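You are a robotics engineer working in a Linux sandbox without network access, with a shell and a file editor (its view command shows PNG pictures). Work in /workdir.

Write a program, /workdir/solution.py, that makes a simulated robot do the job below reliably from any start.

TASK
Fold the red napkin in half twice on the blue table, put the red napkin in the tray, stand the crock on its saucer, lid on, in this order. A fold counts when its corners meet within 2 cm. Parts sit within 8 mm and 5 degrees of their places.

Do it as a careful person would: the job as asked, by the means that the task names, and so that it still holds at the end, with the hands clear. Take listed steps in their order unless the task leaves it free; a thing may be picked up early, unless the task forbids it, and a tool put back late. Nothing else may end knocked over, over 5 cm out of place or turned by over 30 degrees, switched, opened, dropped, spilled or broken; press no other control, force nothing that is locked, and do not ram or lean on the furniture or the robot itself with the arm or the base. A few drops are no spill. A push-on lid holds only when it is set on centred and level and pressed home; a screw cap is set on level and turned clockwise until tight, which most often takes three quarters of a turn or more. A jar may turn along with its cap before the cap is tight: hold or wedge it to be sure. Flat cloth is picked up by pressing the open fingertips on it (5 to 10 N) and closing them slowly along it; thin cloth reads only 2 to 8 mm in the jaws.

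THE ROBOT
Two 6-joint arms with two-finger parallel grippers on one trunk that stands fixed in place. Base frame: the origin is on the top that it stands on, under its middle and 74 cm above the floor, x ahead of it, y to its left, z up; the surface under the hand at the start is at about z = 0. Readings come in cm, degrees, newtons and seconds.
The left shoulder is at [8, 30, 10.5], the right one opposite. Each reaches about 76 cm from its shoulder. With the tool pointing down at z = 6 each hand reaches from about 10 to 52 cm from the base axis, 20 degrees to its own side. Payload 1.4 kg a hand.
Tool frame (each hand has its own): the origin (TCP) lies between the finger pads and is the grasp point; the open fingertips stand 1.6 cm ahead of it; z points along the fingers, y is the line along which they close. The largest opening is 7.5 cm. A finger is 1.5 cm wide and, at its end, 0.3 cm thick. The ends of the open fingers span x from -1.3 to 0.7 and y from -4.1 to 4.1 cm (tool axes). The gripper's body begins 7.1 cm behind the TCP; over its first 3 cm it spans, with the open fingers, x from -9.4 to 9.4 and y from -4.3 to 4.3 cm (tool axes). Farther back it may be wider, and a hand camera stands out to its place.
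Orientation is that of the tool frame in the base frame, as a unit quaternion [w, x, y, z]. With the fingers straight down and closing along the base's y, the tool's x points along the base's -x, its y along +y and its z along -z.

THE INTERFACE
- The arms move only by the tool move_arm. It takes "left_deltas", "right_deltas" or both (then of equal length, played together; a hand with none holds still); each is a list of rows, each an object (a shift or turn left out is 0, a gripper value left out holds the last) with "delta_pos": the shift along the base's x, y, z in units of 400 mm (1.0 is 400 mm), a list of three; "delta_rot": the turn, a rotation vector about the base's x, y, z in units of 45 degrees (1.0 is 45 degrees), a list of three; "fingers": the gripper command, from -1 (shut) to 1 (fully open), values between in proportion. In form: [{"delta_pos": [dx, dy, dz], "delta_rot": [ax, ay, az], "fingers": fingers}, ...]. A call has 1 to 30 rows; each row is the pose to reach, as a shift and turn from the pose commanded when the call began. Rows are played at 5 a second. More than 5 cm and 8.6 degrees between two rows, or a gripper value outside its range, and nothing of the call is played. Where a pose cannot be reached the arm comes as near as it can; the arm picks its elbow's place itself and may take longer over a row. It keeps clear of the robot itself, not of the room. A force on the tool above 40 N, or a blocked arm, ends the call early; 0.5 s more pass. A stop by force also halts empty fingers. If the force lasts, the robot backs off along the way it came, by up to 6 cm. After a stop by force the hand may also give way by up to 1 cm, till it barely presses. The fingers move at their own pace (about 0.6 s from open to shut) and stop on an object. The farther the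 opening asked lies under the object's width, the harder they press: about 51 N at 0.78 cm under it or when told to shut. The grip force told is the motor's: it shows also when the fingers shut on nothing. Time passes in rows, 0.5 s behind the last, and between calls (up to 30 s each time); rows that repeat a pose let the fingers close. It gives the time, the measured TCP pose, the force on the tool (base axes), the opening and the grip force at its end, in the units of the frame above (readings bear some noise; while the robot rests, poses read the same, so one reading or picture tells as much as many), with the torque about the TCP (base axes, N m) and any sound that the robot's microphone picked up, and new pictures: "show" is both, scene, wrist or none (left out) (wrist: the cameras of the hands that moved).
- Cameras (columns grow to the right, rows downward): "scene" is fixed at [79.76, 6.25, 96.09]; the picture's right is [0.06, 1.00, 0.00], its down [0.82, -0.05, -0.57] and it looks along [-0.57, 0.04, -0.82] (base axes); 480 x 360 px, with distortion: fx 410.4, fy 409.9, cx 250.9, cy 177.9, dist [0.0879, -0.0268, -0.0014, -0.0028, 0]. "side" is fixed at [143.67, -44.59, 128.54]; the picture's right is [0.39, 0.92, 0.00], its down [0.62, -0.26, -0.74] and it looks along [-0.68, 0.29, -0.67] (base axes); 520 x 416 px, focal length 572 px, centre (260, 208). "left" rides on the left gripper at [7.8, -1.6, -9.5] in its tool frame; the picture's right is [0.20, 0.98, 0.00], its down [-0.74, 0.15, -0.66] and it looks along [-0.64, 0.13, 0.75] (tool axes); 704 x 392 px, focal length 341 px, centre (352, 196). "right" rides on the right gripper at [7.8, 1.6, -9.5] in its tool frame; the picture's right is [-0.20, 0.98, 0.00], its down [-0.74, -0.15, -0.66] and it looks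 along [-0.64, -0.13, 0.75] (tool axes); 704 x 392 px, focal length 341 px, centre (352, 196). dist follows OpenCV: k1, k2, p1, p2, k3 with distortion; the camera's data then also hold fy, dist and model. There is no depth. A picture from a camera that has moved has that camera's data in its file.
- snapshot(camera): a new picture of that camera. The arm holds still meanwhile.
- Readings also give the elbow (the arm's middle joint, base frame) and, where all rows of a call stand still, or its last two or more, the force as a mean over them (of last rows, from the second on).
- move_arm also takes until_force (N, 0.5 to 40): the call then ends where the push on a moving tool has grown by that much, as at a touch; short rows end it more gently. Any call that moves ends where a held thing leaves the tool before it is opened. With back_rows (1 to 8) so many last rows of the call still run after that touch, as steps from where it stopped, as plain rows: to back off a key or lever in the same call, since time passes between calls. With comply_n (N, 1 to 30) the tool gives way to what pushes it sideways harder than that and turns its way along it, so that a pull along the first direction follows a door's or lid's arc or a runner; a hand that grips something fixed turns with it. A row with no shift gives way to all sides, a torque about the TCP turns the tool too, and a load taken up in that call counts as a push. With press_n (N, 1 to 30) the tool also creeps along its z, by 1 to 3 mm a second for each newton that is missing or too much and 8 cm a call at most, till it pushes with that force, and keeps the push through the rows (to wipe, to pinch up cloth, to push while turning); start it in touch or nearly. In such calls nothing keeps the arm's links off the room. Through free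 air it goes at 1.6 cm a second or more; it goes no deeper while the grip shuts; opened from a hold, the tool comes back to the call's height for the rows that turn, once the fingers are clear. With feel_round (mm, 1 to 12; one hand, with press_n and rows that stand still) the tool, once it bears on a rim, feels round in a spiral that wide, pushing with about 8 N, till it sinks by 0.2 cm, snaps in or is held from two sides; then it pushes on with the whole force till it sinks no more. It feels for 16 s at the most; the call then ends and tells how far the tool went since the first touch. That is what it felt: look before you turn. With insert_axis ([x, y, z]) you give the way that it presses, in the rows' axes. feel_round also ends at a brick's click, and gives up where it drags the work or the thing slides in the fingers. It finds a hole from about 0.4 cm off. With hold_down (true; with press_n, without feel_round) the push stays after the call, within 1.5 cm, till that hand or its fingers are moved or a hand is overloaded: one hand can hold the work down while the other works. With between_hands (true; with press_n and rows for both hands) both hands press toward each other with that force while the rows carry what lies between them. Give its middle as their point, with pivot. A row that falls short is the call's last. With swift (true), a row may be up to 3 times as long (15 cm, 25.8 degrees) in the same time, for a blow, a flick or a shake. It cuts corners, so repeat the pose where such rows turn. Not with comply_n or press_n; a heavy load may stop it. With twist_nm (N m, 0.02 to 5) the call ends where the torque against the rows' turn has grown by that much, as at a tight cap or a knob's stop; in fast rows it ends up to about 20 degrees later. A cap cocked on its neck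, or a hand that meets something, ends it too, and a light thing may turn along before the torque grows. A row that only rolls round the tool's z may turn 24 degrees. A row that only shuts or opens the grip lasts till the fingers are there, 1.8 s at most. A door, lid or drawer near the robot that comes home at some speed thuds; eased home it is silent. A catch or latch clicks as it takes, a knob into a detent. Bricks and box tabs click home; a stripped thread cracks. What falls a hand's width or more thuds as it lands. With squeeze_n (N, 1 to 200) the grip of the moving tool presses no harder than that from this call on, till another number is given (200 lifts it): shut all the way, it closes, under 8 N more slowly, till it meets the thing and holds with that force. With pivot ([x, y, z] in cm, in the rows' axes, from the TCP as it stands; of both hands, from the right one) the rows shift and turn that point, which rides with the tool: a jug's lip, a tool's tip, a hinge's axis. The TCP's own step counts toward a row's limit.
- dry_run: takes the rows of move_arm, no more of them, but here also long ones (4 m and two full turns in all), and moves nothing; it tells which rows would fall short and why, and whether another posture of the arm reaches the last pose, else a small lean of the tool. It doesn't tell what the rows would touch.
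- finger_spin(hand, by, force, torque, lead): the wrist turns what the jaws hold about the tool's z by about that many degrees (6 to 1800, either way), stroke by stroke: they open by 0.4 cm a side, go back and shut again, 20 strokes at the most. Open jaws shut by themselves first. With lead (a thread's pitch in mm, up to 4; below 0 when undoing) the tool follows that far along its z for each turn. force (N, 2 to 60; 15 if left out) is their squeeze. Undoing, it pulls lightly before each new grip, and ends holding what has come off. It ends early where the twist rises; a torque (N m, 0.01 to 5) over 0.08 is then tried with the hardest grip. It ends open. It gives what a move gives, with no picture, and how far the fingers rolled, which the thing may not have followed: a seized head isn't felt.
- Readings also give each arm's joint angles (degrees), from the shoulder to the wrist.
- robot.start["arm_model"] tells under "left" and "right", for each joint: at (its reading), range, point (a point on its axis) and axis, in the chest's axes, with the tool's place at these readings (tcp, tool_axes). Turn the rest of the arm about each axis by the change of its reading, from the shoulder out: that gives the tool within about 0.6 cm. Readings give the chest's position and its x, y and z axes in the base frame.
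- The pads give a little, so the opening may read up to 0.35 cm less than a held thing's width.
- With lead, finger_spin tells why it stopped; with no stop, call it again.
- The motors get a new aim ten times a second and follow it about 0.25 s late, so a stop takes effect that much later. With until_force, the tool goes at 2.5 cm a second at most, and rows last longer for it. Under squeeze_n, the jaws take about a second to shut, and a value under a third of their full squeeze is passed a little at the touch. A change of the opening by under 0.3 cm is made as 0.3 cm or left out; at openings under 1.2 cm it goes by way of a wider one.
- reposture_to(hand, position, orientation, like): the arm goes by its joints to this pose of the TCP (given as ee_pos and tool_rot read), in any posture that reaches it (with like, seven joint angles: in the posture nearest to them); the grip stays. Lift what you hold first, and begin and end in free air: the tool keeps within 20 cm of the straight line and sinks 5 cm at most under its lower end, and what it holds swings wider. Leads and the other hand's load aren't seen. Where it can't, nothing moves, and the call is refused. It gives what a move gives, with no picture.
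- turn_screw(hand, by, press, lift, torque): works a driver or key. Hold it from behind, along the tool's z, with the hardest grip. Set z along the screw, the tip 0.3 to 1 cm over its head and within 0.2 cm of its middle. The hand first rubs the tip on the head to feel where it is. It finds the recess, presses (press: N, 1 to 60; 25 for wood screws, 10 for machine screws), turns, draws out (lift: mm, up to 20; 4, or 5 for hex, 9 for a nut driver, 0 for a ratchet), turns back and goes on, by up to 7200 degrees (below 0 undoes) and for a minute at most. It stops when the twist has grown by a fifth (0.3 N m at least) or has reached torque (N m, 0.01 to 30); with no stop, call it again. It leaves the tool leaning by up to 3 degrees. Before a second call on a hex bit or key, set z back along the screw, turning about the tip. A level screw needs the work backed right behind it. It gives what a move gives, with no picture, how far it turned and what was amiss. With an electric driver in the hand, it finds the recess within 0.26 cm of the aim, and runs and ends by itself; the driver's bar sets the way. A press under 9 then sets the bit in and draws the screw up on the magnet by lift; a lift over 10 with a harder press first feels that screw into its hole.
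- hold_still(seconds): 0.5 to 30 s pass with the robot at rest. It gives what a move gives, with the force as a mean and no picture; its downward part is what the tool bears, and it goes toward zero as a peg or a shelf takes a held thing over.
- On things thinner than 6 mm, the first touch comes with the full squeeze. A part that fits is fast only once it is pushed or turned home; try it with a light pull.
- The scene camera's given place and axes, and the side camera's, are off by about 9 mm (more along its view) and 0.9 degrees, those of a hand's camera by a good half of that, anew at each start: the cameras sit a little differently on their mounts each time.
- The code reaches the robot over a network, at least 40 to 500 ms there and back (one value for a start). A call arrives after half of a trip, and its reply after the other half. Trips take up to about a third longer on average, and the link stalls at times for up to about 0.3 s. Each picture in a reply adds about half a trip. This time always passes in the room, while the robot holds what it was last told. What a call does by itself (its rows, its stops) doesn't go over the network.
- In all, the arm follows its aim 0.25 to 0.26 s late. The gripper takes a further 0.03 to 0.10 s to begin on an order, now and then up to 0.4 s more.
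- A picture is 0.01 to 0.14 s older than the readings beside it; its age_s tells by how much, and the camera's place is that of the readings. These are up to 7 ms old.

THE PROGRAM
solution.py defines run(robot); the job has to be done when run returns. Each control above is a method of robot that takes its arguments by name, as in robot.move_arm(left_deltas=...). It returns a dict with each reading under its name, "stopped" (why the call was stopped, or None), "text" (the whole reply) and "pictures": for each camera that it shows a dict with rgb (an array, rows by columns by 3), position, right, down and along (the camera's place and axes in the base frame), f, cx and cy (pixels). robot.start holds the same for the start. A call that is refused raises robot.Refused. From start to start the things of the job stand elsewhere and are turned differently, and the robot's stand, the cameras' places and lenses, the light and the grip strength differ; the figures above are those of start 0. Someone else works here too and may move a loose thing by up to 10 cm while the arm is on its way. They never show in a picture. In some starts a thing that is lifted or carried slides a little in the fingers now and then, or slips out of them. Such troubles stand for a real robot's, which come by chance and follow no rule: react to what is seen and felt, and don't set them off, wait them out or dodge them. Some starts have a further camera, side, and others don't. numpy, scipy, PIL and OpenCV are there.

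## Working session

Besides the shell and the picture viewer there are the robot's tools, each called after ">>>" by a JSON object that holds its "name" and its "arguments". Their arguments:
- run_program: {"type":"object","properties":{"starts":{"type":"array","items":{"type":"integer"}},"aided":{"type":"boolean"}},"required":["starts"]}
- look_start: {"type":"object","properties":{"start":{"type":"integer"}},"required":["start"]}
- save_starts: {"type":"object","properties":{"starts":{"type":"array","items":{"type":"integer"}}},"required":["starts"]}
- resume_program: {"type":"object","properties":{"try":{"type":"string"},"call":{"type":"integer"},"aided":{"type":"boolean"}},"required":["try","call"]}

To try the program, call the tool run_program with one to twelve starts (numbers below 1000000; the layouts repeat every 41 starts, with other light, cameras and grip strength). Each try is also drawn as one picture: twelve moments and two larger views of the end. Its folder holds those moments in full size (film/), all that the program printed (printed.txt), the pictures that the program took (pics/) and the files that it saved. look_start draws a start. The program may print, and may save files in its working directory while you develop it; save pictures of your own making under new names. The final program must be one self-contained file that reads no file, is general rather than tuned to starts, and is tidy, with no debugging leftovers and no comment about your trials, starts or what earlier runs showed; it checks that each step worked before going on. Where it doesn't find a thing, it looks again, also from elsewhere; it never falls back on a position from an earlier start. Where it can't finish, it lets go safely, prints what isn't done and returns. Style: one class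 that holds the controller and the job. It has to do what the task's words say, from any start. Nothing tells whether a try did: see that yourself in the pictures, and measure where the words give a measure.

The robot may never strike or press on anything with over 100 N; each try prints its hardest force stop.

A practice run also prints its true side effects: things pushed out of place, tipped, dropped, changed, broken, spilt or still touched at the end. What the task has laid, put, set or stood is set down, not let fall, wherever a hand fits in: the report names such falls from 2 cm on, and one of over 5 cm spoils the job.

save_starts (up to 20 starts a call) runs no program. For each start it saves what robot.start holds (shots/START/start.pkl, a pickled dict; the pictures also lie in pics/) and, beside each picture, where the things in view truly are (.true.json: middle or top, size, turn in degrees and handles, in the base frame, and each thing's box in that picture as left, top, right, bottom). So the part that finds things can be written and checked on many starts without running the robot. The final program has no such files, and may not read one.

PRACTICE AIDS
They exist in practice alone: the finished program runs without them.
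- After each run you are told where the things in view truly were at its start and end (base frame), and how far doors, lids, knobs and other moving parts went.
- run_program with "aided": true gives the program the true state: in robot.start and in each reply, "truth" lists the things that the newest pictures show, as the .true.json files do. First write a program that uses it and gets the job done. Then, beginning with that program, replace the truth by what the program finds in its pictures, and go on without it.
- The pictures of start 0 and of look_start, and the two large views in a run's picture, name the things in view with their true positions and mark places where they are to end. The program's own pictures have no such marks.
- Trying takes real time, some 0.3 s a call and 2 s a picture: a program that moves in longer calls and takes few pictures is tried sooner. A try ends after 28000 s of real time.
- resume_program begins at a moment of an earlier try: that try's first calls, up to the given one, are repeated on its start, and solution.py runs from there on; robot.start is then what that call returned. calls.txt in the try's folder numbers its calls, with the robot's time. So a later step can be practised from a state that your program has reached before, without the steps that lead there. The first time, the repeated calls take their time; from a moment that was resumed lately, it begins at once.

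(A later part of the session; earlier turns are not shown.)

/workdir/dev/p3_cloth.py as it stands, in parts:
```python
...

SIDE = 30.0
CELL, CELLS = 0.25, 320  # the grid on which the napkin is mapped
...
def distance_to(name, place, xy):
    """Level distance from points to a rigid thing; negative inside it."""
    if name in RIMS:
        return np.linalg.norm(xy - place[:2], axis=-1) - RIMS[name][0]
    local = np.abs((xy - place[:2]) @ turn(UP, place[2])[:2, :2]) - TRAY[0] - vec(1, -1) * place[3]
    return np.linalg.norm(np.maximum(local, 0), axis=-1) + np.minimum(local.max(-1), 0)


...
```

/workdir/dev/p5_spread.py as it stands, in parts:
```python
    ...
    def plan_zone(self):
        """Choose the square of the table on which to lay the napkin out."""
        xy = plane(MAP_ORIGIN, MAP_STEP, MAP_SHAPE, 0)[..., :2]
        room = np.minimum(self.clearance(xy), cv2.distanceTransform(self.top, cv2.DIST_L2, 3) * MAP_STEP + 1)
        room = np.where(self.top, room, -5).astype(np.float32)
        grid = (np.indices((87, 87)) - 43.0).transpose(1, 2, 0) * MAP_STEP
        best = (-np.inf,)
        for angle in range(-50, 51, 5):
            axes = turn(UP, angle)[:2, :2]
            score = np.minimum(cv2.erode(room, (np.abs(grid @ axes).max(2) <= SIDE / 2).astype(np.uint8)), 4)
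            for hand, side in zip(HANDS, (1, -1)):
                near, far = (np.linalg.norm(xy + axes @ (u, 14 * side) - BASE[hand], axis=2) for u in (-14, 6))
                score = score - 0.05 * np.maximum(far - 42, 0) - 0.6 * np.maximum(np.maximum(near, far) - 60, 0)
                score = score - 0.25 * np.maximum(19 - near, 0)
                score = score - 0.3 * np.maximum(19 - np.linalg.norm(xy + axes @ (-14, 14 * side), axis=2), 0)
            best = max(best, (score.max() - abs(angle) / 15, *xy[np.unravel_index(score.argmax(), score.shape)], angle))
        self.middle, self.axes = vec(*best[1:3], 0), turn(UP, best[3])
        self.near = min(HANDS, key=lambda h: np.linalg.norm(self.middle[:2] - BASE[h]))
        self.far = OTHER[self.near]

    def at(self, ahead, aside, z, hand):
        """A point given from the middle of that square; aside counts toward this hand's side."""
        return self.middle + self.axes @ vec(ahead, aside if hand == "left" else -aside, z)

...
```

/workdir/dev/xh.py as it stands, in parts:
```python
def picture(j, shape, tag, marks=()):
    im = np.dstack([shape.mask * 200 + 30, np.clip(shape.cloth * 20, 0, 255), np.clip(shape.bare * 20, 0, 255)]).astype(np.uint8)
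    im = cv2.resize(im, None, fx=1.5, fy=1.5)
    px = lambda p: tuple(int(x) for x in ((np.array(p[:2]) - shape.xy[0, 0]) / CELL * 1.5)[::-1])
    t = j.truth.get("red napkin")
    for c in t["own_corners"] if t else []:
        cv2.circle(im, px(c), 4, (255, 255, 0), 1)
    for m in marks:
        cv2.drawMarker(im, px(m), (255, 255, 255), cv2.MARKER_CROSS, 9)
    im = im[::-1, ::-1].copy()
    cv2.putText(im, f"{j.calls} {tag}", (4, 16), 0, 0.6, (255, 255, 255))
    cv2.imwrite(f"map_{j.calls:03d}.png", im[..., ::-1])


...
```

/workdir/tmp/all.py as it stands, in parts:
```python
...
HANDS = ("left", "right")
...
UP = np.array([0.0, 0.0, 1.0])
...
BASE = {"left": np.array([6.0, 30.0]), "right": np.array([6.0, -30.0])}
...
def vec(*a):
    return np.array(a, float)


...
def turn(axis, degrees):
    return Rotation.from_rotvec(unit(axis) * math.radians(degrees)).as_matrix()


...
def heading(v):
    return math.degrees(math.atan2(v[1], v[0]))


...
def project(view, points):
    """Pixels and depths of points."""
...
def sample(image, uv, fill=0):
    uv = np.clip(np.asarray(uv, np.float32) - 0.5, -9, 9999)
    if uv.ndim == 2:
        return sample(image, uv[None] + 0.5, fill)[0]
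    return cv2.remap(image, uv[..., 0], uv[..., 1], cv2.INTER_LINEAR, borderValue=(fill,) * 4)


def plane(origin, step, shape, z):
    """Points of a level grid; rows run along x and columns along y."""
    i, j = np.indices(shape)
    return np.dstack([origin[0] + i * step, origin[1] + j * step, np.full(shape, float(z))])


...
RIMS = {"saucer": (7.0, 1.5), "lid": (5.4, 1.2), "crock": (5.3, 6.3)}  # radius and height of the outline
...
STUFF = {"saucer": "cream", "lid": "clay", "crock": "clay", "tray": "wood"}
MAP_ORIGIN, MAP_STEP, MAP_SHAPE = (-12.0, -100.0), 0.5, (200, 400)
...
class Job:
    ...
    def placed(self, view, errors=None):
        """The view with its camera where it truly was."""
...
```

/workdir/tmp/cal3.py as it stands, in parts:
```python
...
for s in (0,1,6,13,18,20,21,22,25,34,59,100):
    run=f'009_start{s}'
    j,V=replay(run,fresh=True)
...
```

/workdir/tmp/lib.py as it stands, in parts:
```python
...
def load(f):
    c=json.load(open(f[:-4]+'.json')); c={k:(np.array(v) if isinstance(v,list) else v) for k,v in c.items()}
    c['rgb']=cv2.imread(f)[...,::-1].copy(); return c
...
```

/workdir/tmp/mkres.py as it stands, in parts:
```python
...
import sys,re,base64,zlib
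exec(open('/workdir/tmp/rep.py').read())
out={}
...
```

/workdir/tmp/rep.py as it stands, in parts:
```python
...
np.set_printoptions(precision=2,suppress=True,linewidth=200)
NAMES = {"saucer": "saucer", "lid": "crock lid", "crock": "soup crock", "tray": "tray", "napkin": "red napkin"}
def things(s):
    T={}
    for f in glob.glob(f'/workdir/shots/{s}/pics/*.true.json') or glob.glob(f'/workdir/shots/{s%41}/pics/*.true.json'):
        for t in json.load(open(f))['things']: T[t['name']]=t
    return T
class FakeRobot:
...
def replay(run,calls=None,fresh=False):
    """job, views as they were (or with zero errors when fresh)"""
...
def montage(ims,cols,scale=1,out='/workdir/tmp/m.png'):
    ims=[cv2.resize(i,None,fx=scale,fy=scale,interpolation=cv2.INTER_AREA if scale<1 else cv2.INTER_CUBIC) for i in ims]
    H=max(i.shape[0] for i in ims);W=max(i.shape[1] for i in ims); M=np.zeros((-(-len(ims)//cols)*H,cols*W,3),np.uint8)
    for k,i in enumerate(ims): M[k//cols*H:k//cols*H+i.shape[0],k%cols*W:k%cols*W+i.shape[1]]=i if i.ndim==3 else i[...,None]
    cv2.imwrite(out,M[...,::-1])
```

View /workdir/tmp/m.png

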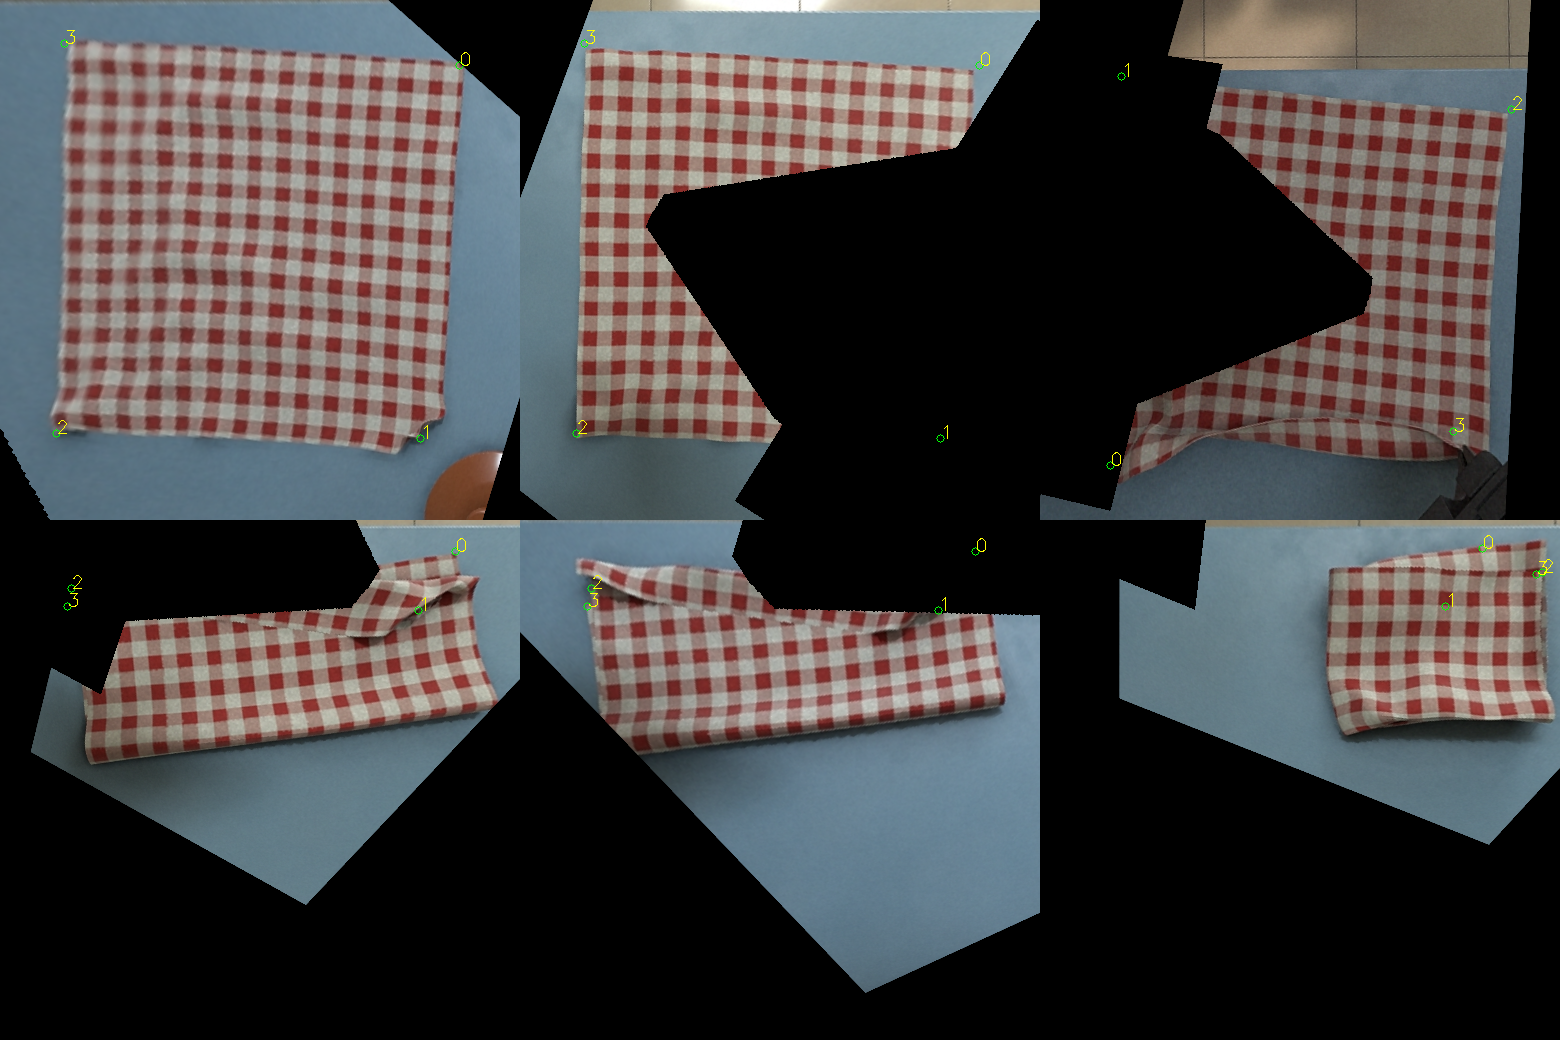

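```bash
cd /workdir; rm -f tmp/m.png; python3 - <<'E'
exec(open('/workdir/tmp/rep.py').read())
T=things(0)
for n in ('soup crock','crock lid','saucer','tray','tray tray top'): print(T.get(n))
c=[]
for s in (0,18,21,22,34,13):
    j,V=replay(f'009_start{s}'); T=things(s)
    for v in V:
        if v['name'] not in HANDS: continue
        for n in ('soup crock','crock lid','saucer'):
            p=vec(*T[n]['centre']); uv,d=project(v,p); far=np.linalg.norm(v['at']-p); el=math.degrees(math.asin((v['at'][2]-p[2])/far)); r=9*340/d
            if d>5 and r<uv[0]<704-r and .8*r<uv[1]<392-.8*r and v['free'][int(uv[1]),int(uv[0])]:
                M=np.float32([[140/r,0,140-uv[0]*140/r],[0,140/r,140-uv[1]*140/r]]); im=cv2.warpAffine(v['rgb'],M,(280,280),flags=cv2.INTER_CUBIC); cv2.putText(im,f'{el:.0f} {far:.0f}',(3,16),0,.5,(255,255,0)); c.append((n,el,far,im))
ims=[]
for n in ('soup crock','crock lid','saucer'):
    k=sorted([x for x in c if x[0]==n and x[2]<48],key=lambda x:x[1]); ims+=[k[int(i)][3] for i in np.linspace(0,len(k)-1,6)]
montage(ims,6)
E
```

```text
{'name': 'soup crock', 'centre': [27.6, -35.5, 3.3], 'size': [10.6, 10.6, 6.5], 'yaw': 54.0, 'tilt': 0, 'foot_top_z': [0.0, 6.5]}
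{'name': 'crock lid', 'centre': [14.9, -9.9, 2.0], 'size': [10.8, 10.8, 4.0], 'yaw': -35.0, 'tilt': 0, 'foot_top_z': [0.0, 4.0]}
{'name': 'saucer', 'centre': [38.6, -16.1, 0.8], 'size': [14.0, 14.0, 1.6], 'yaw': 8.0, 'tilt': 0, 'foot_top_z': [0.0, 1.6]}
{'name': 'tray', 'centre': [38.0, 45.0, 1.1], 'size': [24.0, 26.0, 2.2], 'yaw': 90.0, 'tilt': 0, 'foot_top_z': [0.0, 2.2], 'box': [375, 0, 704, 268]}
NoneTraceback (most recent call last):
  File "<stdin>", line 6, in <module>
  File "<string>", line 27, in replay
  File "/workdir/tmp/all.py", line 600, in view
    return self.placed(view)
           ~~~~~~~~~~~^^^^^^
  File "/workdir/tmp/all.py", line 579, in placed
    p, R = self.true(view["name"], view["q"], e)
           ~~~~~~~~~^^^^^^^^^^^^^^^^^^^^^^^^^^^^
  File "/workdir/tmp/all.py", line 475, in true
    return p + self.shift(hand, e), R
               ~~~~~~~~~~^^^^^^^^^
  File "/workdir/tmp/all.py", line 469, in shift
    return forward(hand, HOME)[0] - forward(hand, HOME + e[:6])[0] + e[12:]
           ~~~~~~~~~~~~~~~~~~~~~~~~~~~~~~~~~~~~~~~~~~~~~~~~~~~~~~~~^~~~~~~~
ValueError: operands could not be broadcast together with shapes (3,) (0,) 
```

View /workdir/tmp/m.png

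```text
The path /workdir/tmp/m.png does not exist. Please provide a valid path.
```

```bash
cd /workdir; rm -f tmp/m.png; python3 - <<'E'
exec(open('/workdir/tmp/rep.py').read())
c=[]
for s in (0,18,21,22,34,13):
    j,V=replay(f'011_start{s}',range(22)); T=things(s)
    for v in V:
        if v['name'] not in HANDS: continue
        for n in ('soup crock','crock lid','saucer'):
            p=vec(*T[n]['centre']); uv,d=project(v,p); far=np.linalg.norm(v['at']-p); el=math.degrees(math.asin((v['at'][2]-p[2])/far)); r=9*340/d
            if d>5 and .7*r<uv[0]<704-.7*r and .6*r<uv[1]<392-.6*r and v['free'][int(uv[1]),int(uv[0])]:
                M=np.float32([[140/r,0,140-uv[0]*140/r],[0,140/r,140-uv[1]*140/r]]); im=cv2.warpAffine(v['rgb'],M,(280,280),flags=cv2.INTER_CUBIC); cv2.putText(im,f'{el:.0f} {far:.0f}',(3,16),0,.5,(255,255,0)); c.append((n,el,far,im))
ims=[]
for n in ('soup crock','crock lid','saucer'):
    k=sorted([x for x in c if x[0]==n and x[2]<48],key=lambda x:x[1]); ims+=[k[int(i)][3] for i in np.linspace(0,len(k)-1,6)]
montage(ims,6)
E
```

```text
(no output)
```

View /workdir/tmp/m.png

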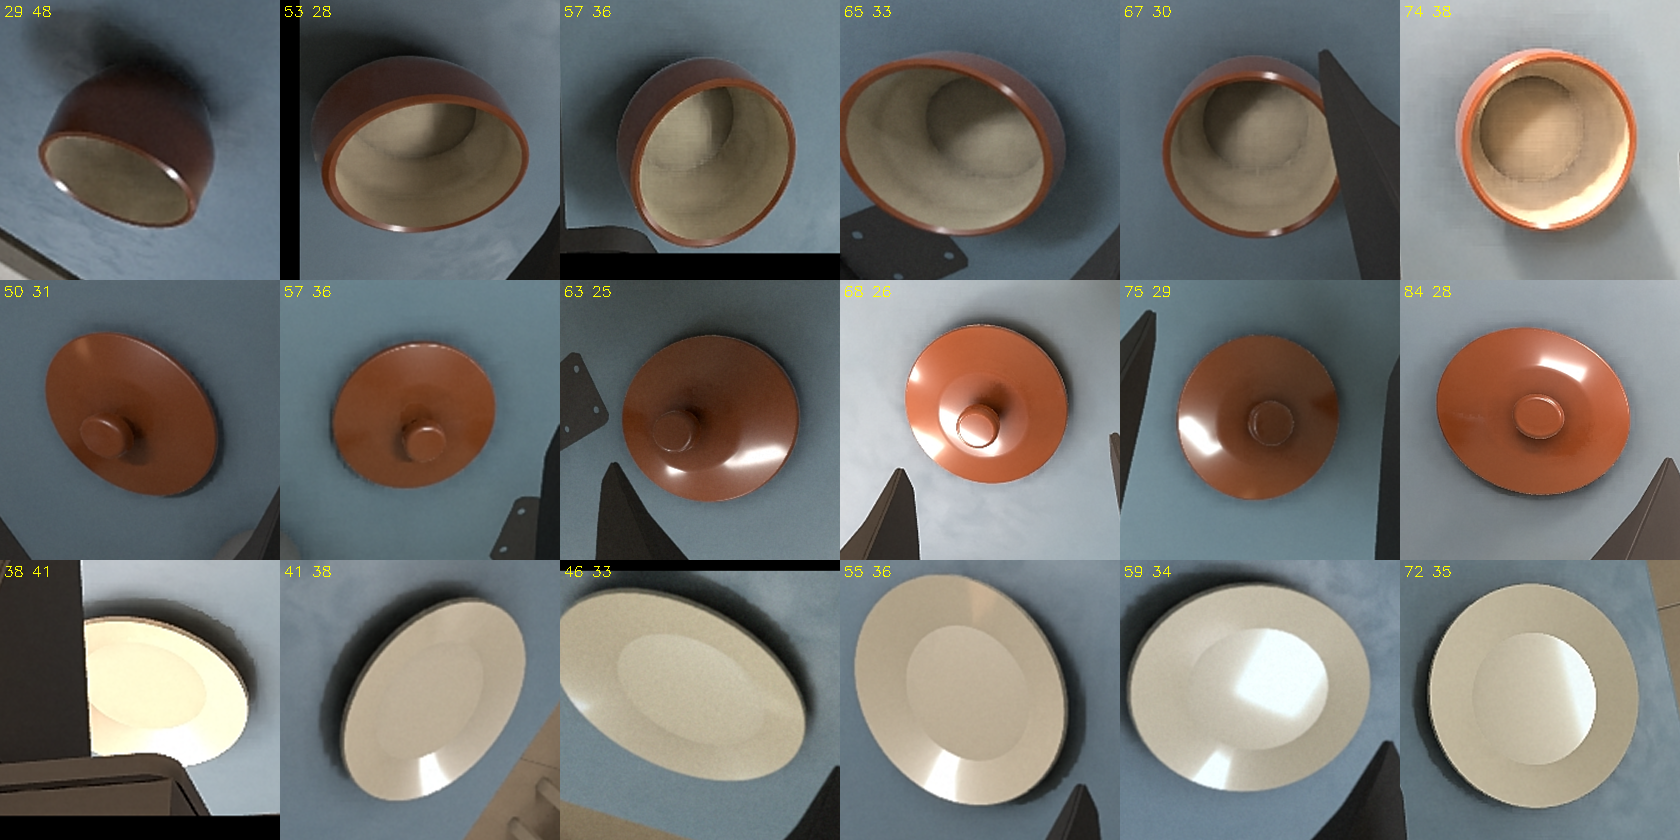

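```bash
cd /workdir; python3 - <<'E'
p='dev/p5_spread.py'; s=open(p).read()
a=s.index('        grid = (np.indices((87, 87))'); b=s.index('        self.middle, self.axes =')
s=s[:a]+'''        grid = (np.indices((91, 91)) - 45.0).transpose(1, 2, 0) * MAP_STEP
        best = (-np.inf,)
        for angle in range(-50, 51, 5):
            axes = turn(UP, angle)[:2, :2]
            score = np.minimum(cv2.erode(room, (np.abs(grid @ axes).max(2) <= SIDE / 2).astype(np.uint8)), 4)
            for hand, side in zip(HANDS, (1, -1)):
                near, far = (np.linalg.norm(xy + axes @ (u, 14 * side) - BASE[hand], axis=2) for u in (-14, 14))
                score = score - 0.1 * np.maximum(far - 46, 0) - 0.7 * np.maximum(np.maximum(near, far) - 57, 0)
                score = score - 0.25 * np.maximum(19 - near, 0)
                score = score - 0.3 * np.maximum(19 - np.linalg.norm(xy + axes @ (-14, 14 * side), axis=2), 0)
            best = max(best, (score.max() - abs(angle) / 15, *xy[np.unravel_index(score.argmax(), score.shape)], angle))
'''+s[b:]
open(p,'w').write(s)
p='dev/p3_cloth.py'; s=open(p).read(); s=s.replace('SIDE = 30.0','SIDE = 31.2'); open(p,'w').write(s)
E
cat > tmp/zone.py <<'E'
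exec(open('/workdir/tmp/rep.py').read())
def fake(s):
    T=things(s); st=pickle.load(open('/workdir/shots/0/start.pkl','rb')); j=Job(FakeRobot(st))
    for n in RIMS: j.places[n]=vec(*T[NAMES[n]]['centre'][:2])
    j.places['tray']=vec(*T['tray']['centre'][:2],T['tray']['yaw'],-0.5)
    t=[v for k,v in T.items() if 'table' in k][0]; xy=plane(MAP_ORIGIN,MAP_STEP,MAP_SHAPE,0)[...,:2]
    c=t.get('centre') or t.get('top'); loc=np.abs((xy-c[:2])@turn(UP,t['yaw'])[:2,:2]); j.top=((loc[...,0]<69)&(loc[...,1]<36.5)).astype(np.uint8)
    return j,T
if __name__=='__main__':
  for s in range(40):
    try: j,T=fake(s)
    except Exception as e: print(s,'-',e); continue
    j.plan_zone()
    sq=np.array([j.at(u,v,0,'left')[:2] for u in np.linspace(-15.6,15.6,17) for v in np.linspace(-15.6,15.6,17)])
    print(s,j.middle[:2],round(heading(j.axes[:,0])),j.near[0],'far',[round(np.linalg.norm(j.at(14,14,0,h)[:2]-BASE[h])) for h in HANDS],'near',[round(np.linalg.norm(j.at(-14,14,0,h)[:2]-BASE[h])) for h in HANDS],*[f'{n[:3]} {distance_to(n,j.places[n],sq).min():.1f}' for n in STUFF], 'lid',j.places['lid'] if distance_to('lid',j.places['lid'],sq).min()<2.5 else '')
E
python3 tmp/zone.py
```

```text
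0 [37.5 11.5] 0 l far [46, 53] near [18, 33] sau 5.0 lid 3.7 cro 26.1 tra 5.9 lid 
1 [ 32.5 -29. ] 10 r far [57, 44] near [49, 21] sau 22.3 lid 3.8 cro 25.3 tra 3.9 lid 
2 [32.5 12. ] 0 l far [41, 49] near [13, 31] sau 4.9 lid 3.8 cro 24.7 tra 5.4 lid 
3 [33.   9.5] 0 l far [42, 48] near [15, 29] sau 8.1 lid 3.1 cro 28.6 tra 2.9 lid 
4 [34. 10.] 0 l far [42, 49] near [15, 30] sau 24.4 lid 1.9 cro 24.2 tra 2.4 lid [ 15.7 -12.4]
5 [37.  13.5] 0 l far [45, 54] near [17, 34] sau 13.4 lid 4.1 cro 16.9 tra 8.9 lid 
6 [-12.   21.5] 0 l far [7, 38] near [32, 49] sau 32.1 lid 8.0 cro 11.2 tra 26.6 lid 
7 [-12.  -29.5] 0 r far [46, 14] near [56, 35] sau 32.6 lid 8.0 cro 20.3 tra 51.6 lid 
8 - list index out of range
9 [37.5  0. ] 0 l far [48, 48] near [24, 24] sau 8.0 lid 4.0 cro 22.9 tra 7.4 lid 
10 [ 32.5 -21. ] 0 r far [55, 41] near [39, 13] sau 3.5 lid 13.1 cro 23.2 tra 3.4 lid 
11 [38.  0.] 0 l far [49, 49] near [24, 24] sau 6.8 lid 3.5 cro 14.7 tra 7.4 lid 
12 [-12.  -29.5] 0 r far [46, 14] near [56, 35] sau 29.6 lid 3.6 cro 27.6 tra 47.0 lid 
13 [38.5 13.5] 0 l far [47, 55] near [19, 35] sau 2.8 lid 3.0 cro 11.6 tra 8.9 lid 
14 [-12.   21.5] 0 l far [7, 38] near [32, 49] sau 29.9 lid 15.2 cro 7.6 tra 26.6 lid 
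15 [33.5  9. ] 0 l far [42, 48] near [15, 28] sau 25.1 lid 2.9 cro 25.2 tra 3.4 lid 
16 [32. -1.] 0 r far [43, 43] near [21, 19] sau 3.2 lid 3.3 cro 21.9 tra 3.4 lid 
17 [-12.   21.5] 0 l far [7, 38] near [32, 49] sau 28.4 lid 7.9 cro 17.6 tra 26.6 lid 
18 [-12.  -29.5] 0 r far [46, 14] near [56, 35] sau 25.6 lid 7.0 cro 16.0 tra 20.3 lid 
19 [-12.   21.5] 0 l far [7, 38] near [32, 49] sau 24.4 lid 14.1 cro 38.3 tra 11.4 lid 
20 [29.5 29.5] -5 l far [41, 57] near [18, 48] sau 14.4 lid 2.3 cro 1.8 tra 2.0 lid [29.3  6.1]
21 [32.  1.] 0 l far [43, 43] near [19, 21] sau 11.1 lid 1.2 cro 24.5 tra 1.4 lid [ 21.  -21.2]
22 [33.  9.] 0 l far [42, 48] near [15, 28] sau 4.1 lid 3.3 cro 23.8 tra 3.4 lid 
23 - list index out of range
24 [ 31.  -23.5] 5 r far [54, 41] near [42, 15] sau 9.7 lid 3.5 cro 27.6 tra 4.6 lid 
25 [-12.   21.5] 0 l far [7, 38] near [32, 49] sau 31.9 lid 15.5 cro 45.6 tra 11.4 lid 
26 [37.   3.5] 0 l far [47, 49] near [21, 26] sau 19.5 lid 3.8 cro 25.9 tra 3.9 lid 
27 - list index out of range
28 [35.5  1. ] 0 l far [46, 47] near [22, 23] sau 4.1 lid 4.0 cro 16.3 tra 6.4 lid 
29 [33.5 -9. ] 0 r far [48, 42] near [28, 15] sau 4.2 lid 2.8 cro 2.9 tra 51.4 lid 
30 [36.5  0. ] 0 l far [47, 47] near [23, 23] sau 19.7 lid 4.0 cro 17.2 tra 7.4 lid 
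31 [ 32.5 -29. ] 10 r far [57, 44] near [49, 21] sau 3.7 lid 3.8 cro 19.9 tra 3.9 lid 
32 - list index out of range
33 [34. 10.] 0 l far [42, 49] near [15, 30] sau 2.4 lid 2.8 cro 30.0 tra 2.4 lid 
34 [39.5 -4.5] 0 r far [52, 49] near [28, 23] sau 9.9 lid 2.2 cro 24.6 tra 1.9 lid [ 16.4 -19.1]
35 [ 31.5 -22.5] 5 r far [53, 41] near [41, 15] sau 3.7 lid 4.5 cro 23.3 tra 3.6 lid 
36 [33.5  9. ] 0 l far [42, 48] near [15, 28] sau 4.4 lid 3.1 cro 33.1 tra 3.4 lid 
37 [36.5 18. ] -5 l far [46, 54] near [18, 38] sau 13.5 lid 3.6 cro 31.6 tra 3.4 lid 
38 [-12.   21.5] 0 l far [7, 38] near [32, 49] sau 29.3 lid 8.9 cro 32.1 tra 26.6 lid 
39 [39.  5.] 0 l far [48, 51] near [22, 28] sau 7.4 lid 2.3 cro 24.3 tra 2.4 lid [ 15.8 -11.6]
```

```bash
cd /workdir; python3 - <<'E'
exec(open('/workdir/tmp/rep.py').read())
# radius/height of the crock's inner edge, from views with calibrated cameras
D=[]
for s in (0,1,2,3,4,5,11,13,18,21,22,34):
    j,V=replay(f'011_start{s}',range(26)); T=things(s); c=vec(*T['soup crock']['centre'][:2])
    for v in V:
        if v['name'] not in HANDS: continue
        v=j.placed(v); a=np.linspace(0,2*np.pi,48,endpoint=False); rs=np.arange(4.0,5.8,0.03)
        P=np.dstack([c[0]+np.outer(np.cos(a),rs),c[1]+np.outer(np.sin(a),rs),np.full((48,len(rs)),6.5)])
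        uv,d=project(v,P); t=sample(v['tints'],uv)[...,0]; fr=sample(v['free'],uv).min(1)>0
        if fr.sum()<40 or d.min()<5: continue
        g=t[:,8:]-t[:,:-8]; k=g.argmax(1); ok=fr&(g.max(1)>0.15); r=rs[k+4]
        A=np.c_[np.ones(48),np.cos(a),np.sin(a)][ok]; x=np.linalg.lstsq(A,r[ok],rcond=None)[0]; res=r[ok]-A@x; ok2=abs(res)<0.2; x=np.linalg.lstsq(A[ok2],r[ok][ok2],rcond=None)[0]
        sight=v['at']-vec(*c,6.5); h=sight[:2]/sight[2]
        if np.linalg.norm(h)<1.2: D.append((s,ok.sum(),*x,*h,np.std(res),np.median(t[fr,5]),np.median(t[fr].max(1)),np.linalg.norm(sight)))
D=np.array(D); print(D[::2]); print('z off',(D[:,3:5]*D[:,5:7]).sum()/(D[:,5:7]**2).sum())
E
```

```text
[[ 0.   48.    4.72  0.01 -0.08 -0.4   0.38  0.03  0.25  0.68 27.43]
 [ 3.   20.    4.74 -0.13 -0.26  0.19  1.12  0.19  0.27  0.51 51.89]
 [ 4.   39.    4.8  -0.05 -0.03  0.75 -0.4   0.13  0.24  0.69 28.49]
 [ 5.   41.    4.85 -0.22 -0.34  0.39  1.05  0.16  0.26  0.6  31.56]
 [11.   43.    4.75 -0.19  0.03  0.51 -0.02  0.02  0.25  0.65 30.53]
 [13.   44.    4.71  0.13 -0.2  -0.4   0.8   0.02  0.26  0.67 24.9 ]
 [21.   47.    4.77 -0.16  0.12  0.27 -0.37  0.06  0.24  0.7  25.16]]
z off -0.21394243115438843
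```

```bash
cd /workdir; python3 - <<'E'
p='dev/p5_spread.py'; s=open(p).read()
s=s.replace("room = np.where(self.top, room, -5).astype(np.float32)","room = np.where((self.top > 0) & (xy[..., 0] > 0), room, -50).astype(np.float32)")
s=s.replace("score = np.minimum(cv2.erode(room, (np.abs(grid @ axes).max(2) <= SIDE / 2).astype(np.uint8)), 4)","score = cv2.erode(room, (np.abs(grid @ axes).max(2) <= SIDE / 2).astype(np.uint8))\n            score = np.minimum(score, 4) + 2 * np.minimum(score, 0)")
open(p,'w').write(s)
E
sed -i 's/for s in range(40):/for s in map(int,sys.argv[1:]):/' tmp/zone.py; ls shots | tr '\n' ' '; python3 tmp/zone.py 6 7 12 14 17 18 19 25 29 38; python3 - <<'E'
exec(open('/workdir/tmp/rep.py').read())
for s in (6,7,12,14,17,18,19,25,29,38,20,8,23,27,32):
    T=things(s); print(s,{k[:9]:(v.get('centre') or v.get('top'))[:2] for k,v in T.items() if 'top' not in k or 'table' in k})
E
```

```text
0 1 10 100 102 103 11 12 13 14 141 143 15 16 17 18 182 19 2 20 21 22 223 23 24 25 26 27 28 29 3 30 31 32 33 34 35 36 37 38 39 4 42 43 46 49 5 50 55 59 6 61 62 64 69 7 8 87 9 96 6 [18.5 38.5] -10 l far [35, 57] near [25, 57] sau 14.0 lid -0.3 cro 18.3 tra 3.9 lid [17.  17.7]
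7 [38.5 16.5] 0 l far [47, 57] near [19, 37] sau 1.1 lid 10.4 cro 24.3 tra 0.9 lid 
12 [38.5 12. ] 0 l far [47, 54] near [19, 34] sau 0.1 lid 7.6 cro 28.2 tra 0.4 lid 
14 [17. 41.] -5 l far [35, 61] near [26, 58] sau 28.0 lid -0.2 cro 22.7 tra 1.6 lid [24.2 19.5]
17 [16.  34.5] 0 l far [30, 56] near [19, 51] sau 3.8 lid 4.0 cro 23.0 tra 7.9 lid 
18 [ 35.  -18.5] 0 r far [55, 43] near [38, 15] sau 0.6 lid 11.0 cro 29.8 tra 0.9 lid 
19 [30.  16.5] 0 l far [38, 50] near [10, 34] sau 1.3 lid 10.0 cro 29.8 tra 0.9 lid 
25 [29.  7.] 0 l far [38, 44] near [13, 25] sau 2.2 lid 2.7 cro 24.8 tra 10.4 lid 
29 [33.5 -9. ] 0 r far [48, 42] near [28, 15] sau 4.2 lid 2.8 cro 2.9 tra 51.4 lid 
38 [16.  34.5] 0 l far [30, 56] near [19, 51] sau 7.3 lid 12.8 cro 25.6 tra 7.9 lid 
6 {'red napki': [21.5, 37.1], 'blue tabl': [14.5, 35.0], 'tray tray': [33.0, 70.0], 'saucer': [42.6, 2.8], 'soup croc': [18.5, -1.3], 'crock lid': [17.0, 17.7], 'tray': [33.0, 70.0]}
7 {'red napki': [34.6, 15.0], 'blue tabl': [19.5, 10.0], 'tray tray': [38.0, 45.0], 'saucer': [42.6, -7.2], 'soup croc': [29.2, -28.7], 'crock lid': [17.0, -13.8], 'tray': [38.0, 45.0]}
12 {'red napki': [33.4, 10.5], 'blue tabl': [19.5, 5.0], 'tray tray': [38.0, 40.0], 'saucer': [40.1, -10.7], 'soup croc': [36.5, -37.1], 'crock lid': [12.1, -10.9], 'tray': [38.0, 40.0]}
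14 {'red napki': [26.5, 36.7], 'blue tabl': [14.5, 35.0], 'tray tray': [33.0, 70.0], 'saucer': [36.7, -10.5], 'soup croc': [13.4, -2.5], 'crock lid': [24.2, 19.5], 'tray': [33.0, 70.0]}
17 {'red napki': [22.7, 38.1], 'blue tabl': [14.5, 35.0], 'tray tray': [33.0, 70.0], 'saucer': [39.0, 11.0], 'soup croc': [20.6, -9.4], 'crock lid': [16.9, 9.5], 'tray': [33.0, 70.0]}
18 {'red napki': [29.8, -18.9], 'blue tabl': [14.5, -25.0], 'tray tray': [33.0, 10.0], 'saucer': [36.2, -41.7], 'soup croc': [5.5, -66.3], 'crock lid': [15.0, -49.9], 'tray': [33.0, 10.0]}
19 {'red napki': [16.9, 12.7], 'blue tabl': [9.5, 10.0], 'tray tray': [28.0, 45.0], 'saucer': [32.0, -7.4], 'soup croc': [20.7, -34.2], 'crock lid': [8.0, -13.1], 'tray': [28.0, 45.0]}
25 {'red napki': [26.1, 10.6], 'blue tabl': [9.5, 10.0], 'tray tray': [28.0, 45.0], 'saucer': [34.5, -17.8], 'soup croc': [28.2, -38.7], 'crock lid': [7.9, -14.6], 'tray': [28.0, 45.0]}
29 {'red napki': [22.0, 38.1], 'blue tabl': [14.5, 35.0], 'tray tray': [33.0, 70.0], 'saucer': [39.2, 17.8], 'soup croc': [9.7, -10.1], 'crock lid': [19.3, 14.8], 'tray': [33.0, 70.0]}
38 {'red napki': [27.4, 30.9], 'blue tabl': [14.5, 35.0], 'tray tray': [33.0, 70.0], 'saucer': [39.9, 7.3], 'soup croc': [36.6, -11.6], 'crock lid': [16.9, 0.7], 'tray': [33.0, 70.0]}
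20 {'red napki': [41.3, 23.2], 'blue tabl': [27.9, 28.6], 'tray tray': [65.8, 40.3], 'saucer': [14.9, -6.4], 'soup croc': [5.8, 13.4], 'crock lid': [29.3, 6.1], 'tray': [65.8, 40.3]}
8 {'red napki': [23.0, -28.4], 'tray tray': [38.0, 5.0], 'saucer': [40.6, -59.3], 'soup croc': [31.2, -78.5], 'crock lid': [10.8, -55.0], 'tray': [38.0, 5.0]}
23 {'red napki': [18.5, 7.2], 'tray tray': [33.0, 40.0], 'saucer': [40.5, -24.9], 'soup croc': [22.3, -31.3], 'crock lid': [15.3, -10.0], 'tray': [33.0, 40.0]}
27 {'red napki': [21.6, 6.6], 'tray tray': [33.0, 40.0], 'saucer': [41.7, -25.2], 'soup croc': [17.5, -39.3], 'crock lid': [13.4, -12.1], 'tray': [33.0, 40.0]}
32 {'red napki': [27.8, 31.2], 'tray tray': [38.0, 65.0], 'saucer': [42.3, 4.7], 'soup croc': [16.6, -11.0], 'crock lid': [15.1, 15.7], 'tray': [38.0, 65.0]}
```

```bash
cd /workdir; python3 - <<'E'
exec(open('/workdir/tmp/rep.py').read())
for s,calls in ((0,(86,87)),(2,(80,81)),(3,(72,73)),(4,(74,75,77,81,84,86)),(5,(76,77,81,84)),(11,(80,81)),(13,(90,91,93)),(21,(73,74)),(22,(80,81))):
    j,V=replay(f'011_start{s}',calls)
    for v in V:
        c=np.array(v['truth']['red napkin']['own_corners']); m=c.mean(0); P=plane(m[:2]-8,0.2,(80,80),0.3); uv,_=project(v,P); ok=sample(v['free'],uv)>0
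        t=sample(v['tints'],uv)[ok]
        if len(t)<500: continue
        a=t[:,0]; lo,hi=np.percentile(a,[15,85]); mid=abs(a-np.median(a))<0.03
        P=plane(j.places['tray'][:2]-9,0.3,(60,60),0.6); uv,_=project(v,P); ok=sample(v['free'],uv)>0; w=sample(v['tints'],uv)[ok]
        print(s,v['call'],v['name'],'white',np.median(t[a<lo],0),'pink',np.median(t[mid],0),'red',np.median(t[a>hi],0),'wood',np.median(w,0) if len(w)>200 else '')
E
```

```text
0 86 left white [ 0.2  -0.15  0.26] pink [ 0.37 -0.17 -0.02] red [ 1.17 -0.18 -1.01] wood 
0 87 scene white [ 0.26 -0.15  0.29] pink [ 0.41 -0.17  0.04] red [ 0.85 -0.22 -0.63] wood [ 0.4  -0.49  0.18]
2 80 left white [ 0.2  -0.17  0.31] pink [ 0.39 -0.17  0.01] red [ 1.16 -0.17 -0.96] wood 
2 81 scene white [ 0.3  -0.16  0.29] pink [ 0.43 -0.17  0.04] red [ 0.71 -0.19 -0.47] wood [ 0.41 -0.48  0.2 ]
3 72 left white [ 0.2  -0.17  0.17] pink [ 0.39 -0.17 -0.13] red [ 1.15 -0.19 -1.09] wood 
3 73 scene white [ 0.28 -0.16  0.29] pink [ 0.41 -0.16  0.04] red [ 0.72 -0.18 -0.48] wood [ 0.41 -0.48  0.23]
4 74 left white [ 0.16 -0.15  0.17] pink [ 0.34 -0.16 -0.12] red [ 1.1  -0.15 -1.06] wood 
4 75 scene white [ 0.27 -0.15  0.34] pink [ 0.4  -0.16  0.11] red [ 0.64 -0.18 -0.32] wood [ 0.41 -0.48  0.21]
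4 77 left white [ 0.2  -0.15  0.43] pink [ 0.39 -0.16  0.13] red [ 1.26 -0.17 -0.92] wood 
4 81 right white [ 0.23 -0.16  0.33] pink [ 0.39 -0.17  0.06] red [ 0.94 -0.19 -0.7 ] wood [ 0.45 -0.49 -0.04]
4 84 left white [ 0.18 -0.16  0.47] pink [ 0.36 -0.18  0.18] red [ 1.13 -0.16 -0.75] wood [ 0.42 -0.5   0.16]
4 86 right white [ 0.19 -0.16  0.4 ] pink [ 0.38 -0.17  0.11] red [ 1.19 -0.18 -0.86] wood [ 0.42 -0.48  0.12]
5 76 left white [ 0.2  -0.15  0.3 ] pink [ 0.38 -0.16  0.01] red [ 1.19 -0.17 -0.97] wood 
5 77 scene white [ 0.27 -0.15  0.36] pink [ 0.42 -0.16  0.1 ] red [ 0.85 -0.18 -0.58] wood [ 0.41 -0.48  0.19]
5 81 right white [ 0.22 -0.16  0.36] pink [ 0.39 -0.17  0.08] red [ 1.02 -0.16 -0.77] wood 
5 84 left white [ 0.2  -0.15  0.43] pink [ 0.38 -0.16  0.13] red [ 1.18 -0.16 -0.86] wood 
11 80 right white [ 0.2  -0.17  0.24] pink [ 0.39 -0.17 -0.06] red [ 1.1  -0.19 -0.97] wood 
11 81 scene white [ 0.29 -0.15  0.37] pink [ 0.41 -0.16  0.14] red [ 0.69 -0.17 -0.34] wood [ 0.4  -0.47  0.3 ]
13 90 left white [ 0.2  -0.17  0.32] pink [ 0.39 -0.17  0.01] red [ 1.22 -0.17 -1.01] wood 
13 91 scene white [ 0.27 -0.16  0.34] pink [ 0.41 -0.17  0.09] red [ 0.75 -0.17 -0.46] wood [ 0.42 -0.49  0.2 ]
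13 93 left white [ 0.24 -0.22 -0.2 ] pink [ 0.43 -0.23 -0.61] red [ 1.39 -0.27 -1.76] wood 
21 73 left white [ 0.18 -0.15  0.17] pink [ 0.37 -0.16 -0.12] red [ 1.16 -0.18 -1.08] wood [ 0.39 -0.48 -0.  ]
21 74 scene white [ 0.16 -0.09  0.21] pink [ 0.34 -0.15  0.17] red [ 0.5  -0.17 -0.19] wood [ 0.39 -0.47  0.19]
22 80 left white [ 0.19 -0.16  0.28] pink [ 0.38 -0.17 -0.02] red [ 1.18 -0.19 -1.  ] wood 
22 81 scene white [ 0.28 -0.15  0.31] pink [ 0.41 -0.16  0.08] red [ 0.68 -0.19 -0.37] wood [ 0.4  -0.48  0.23]
```

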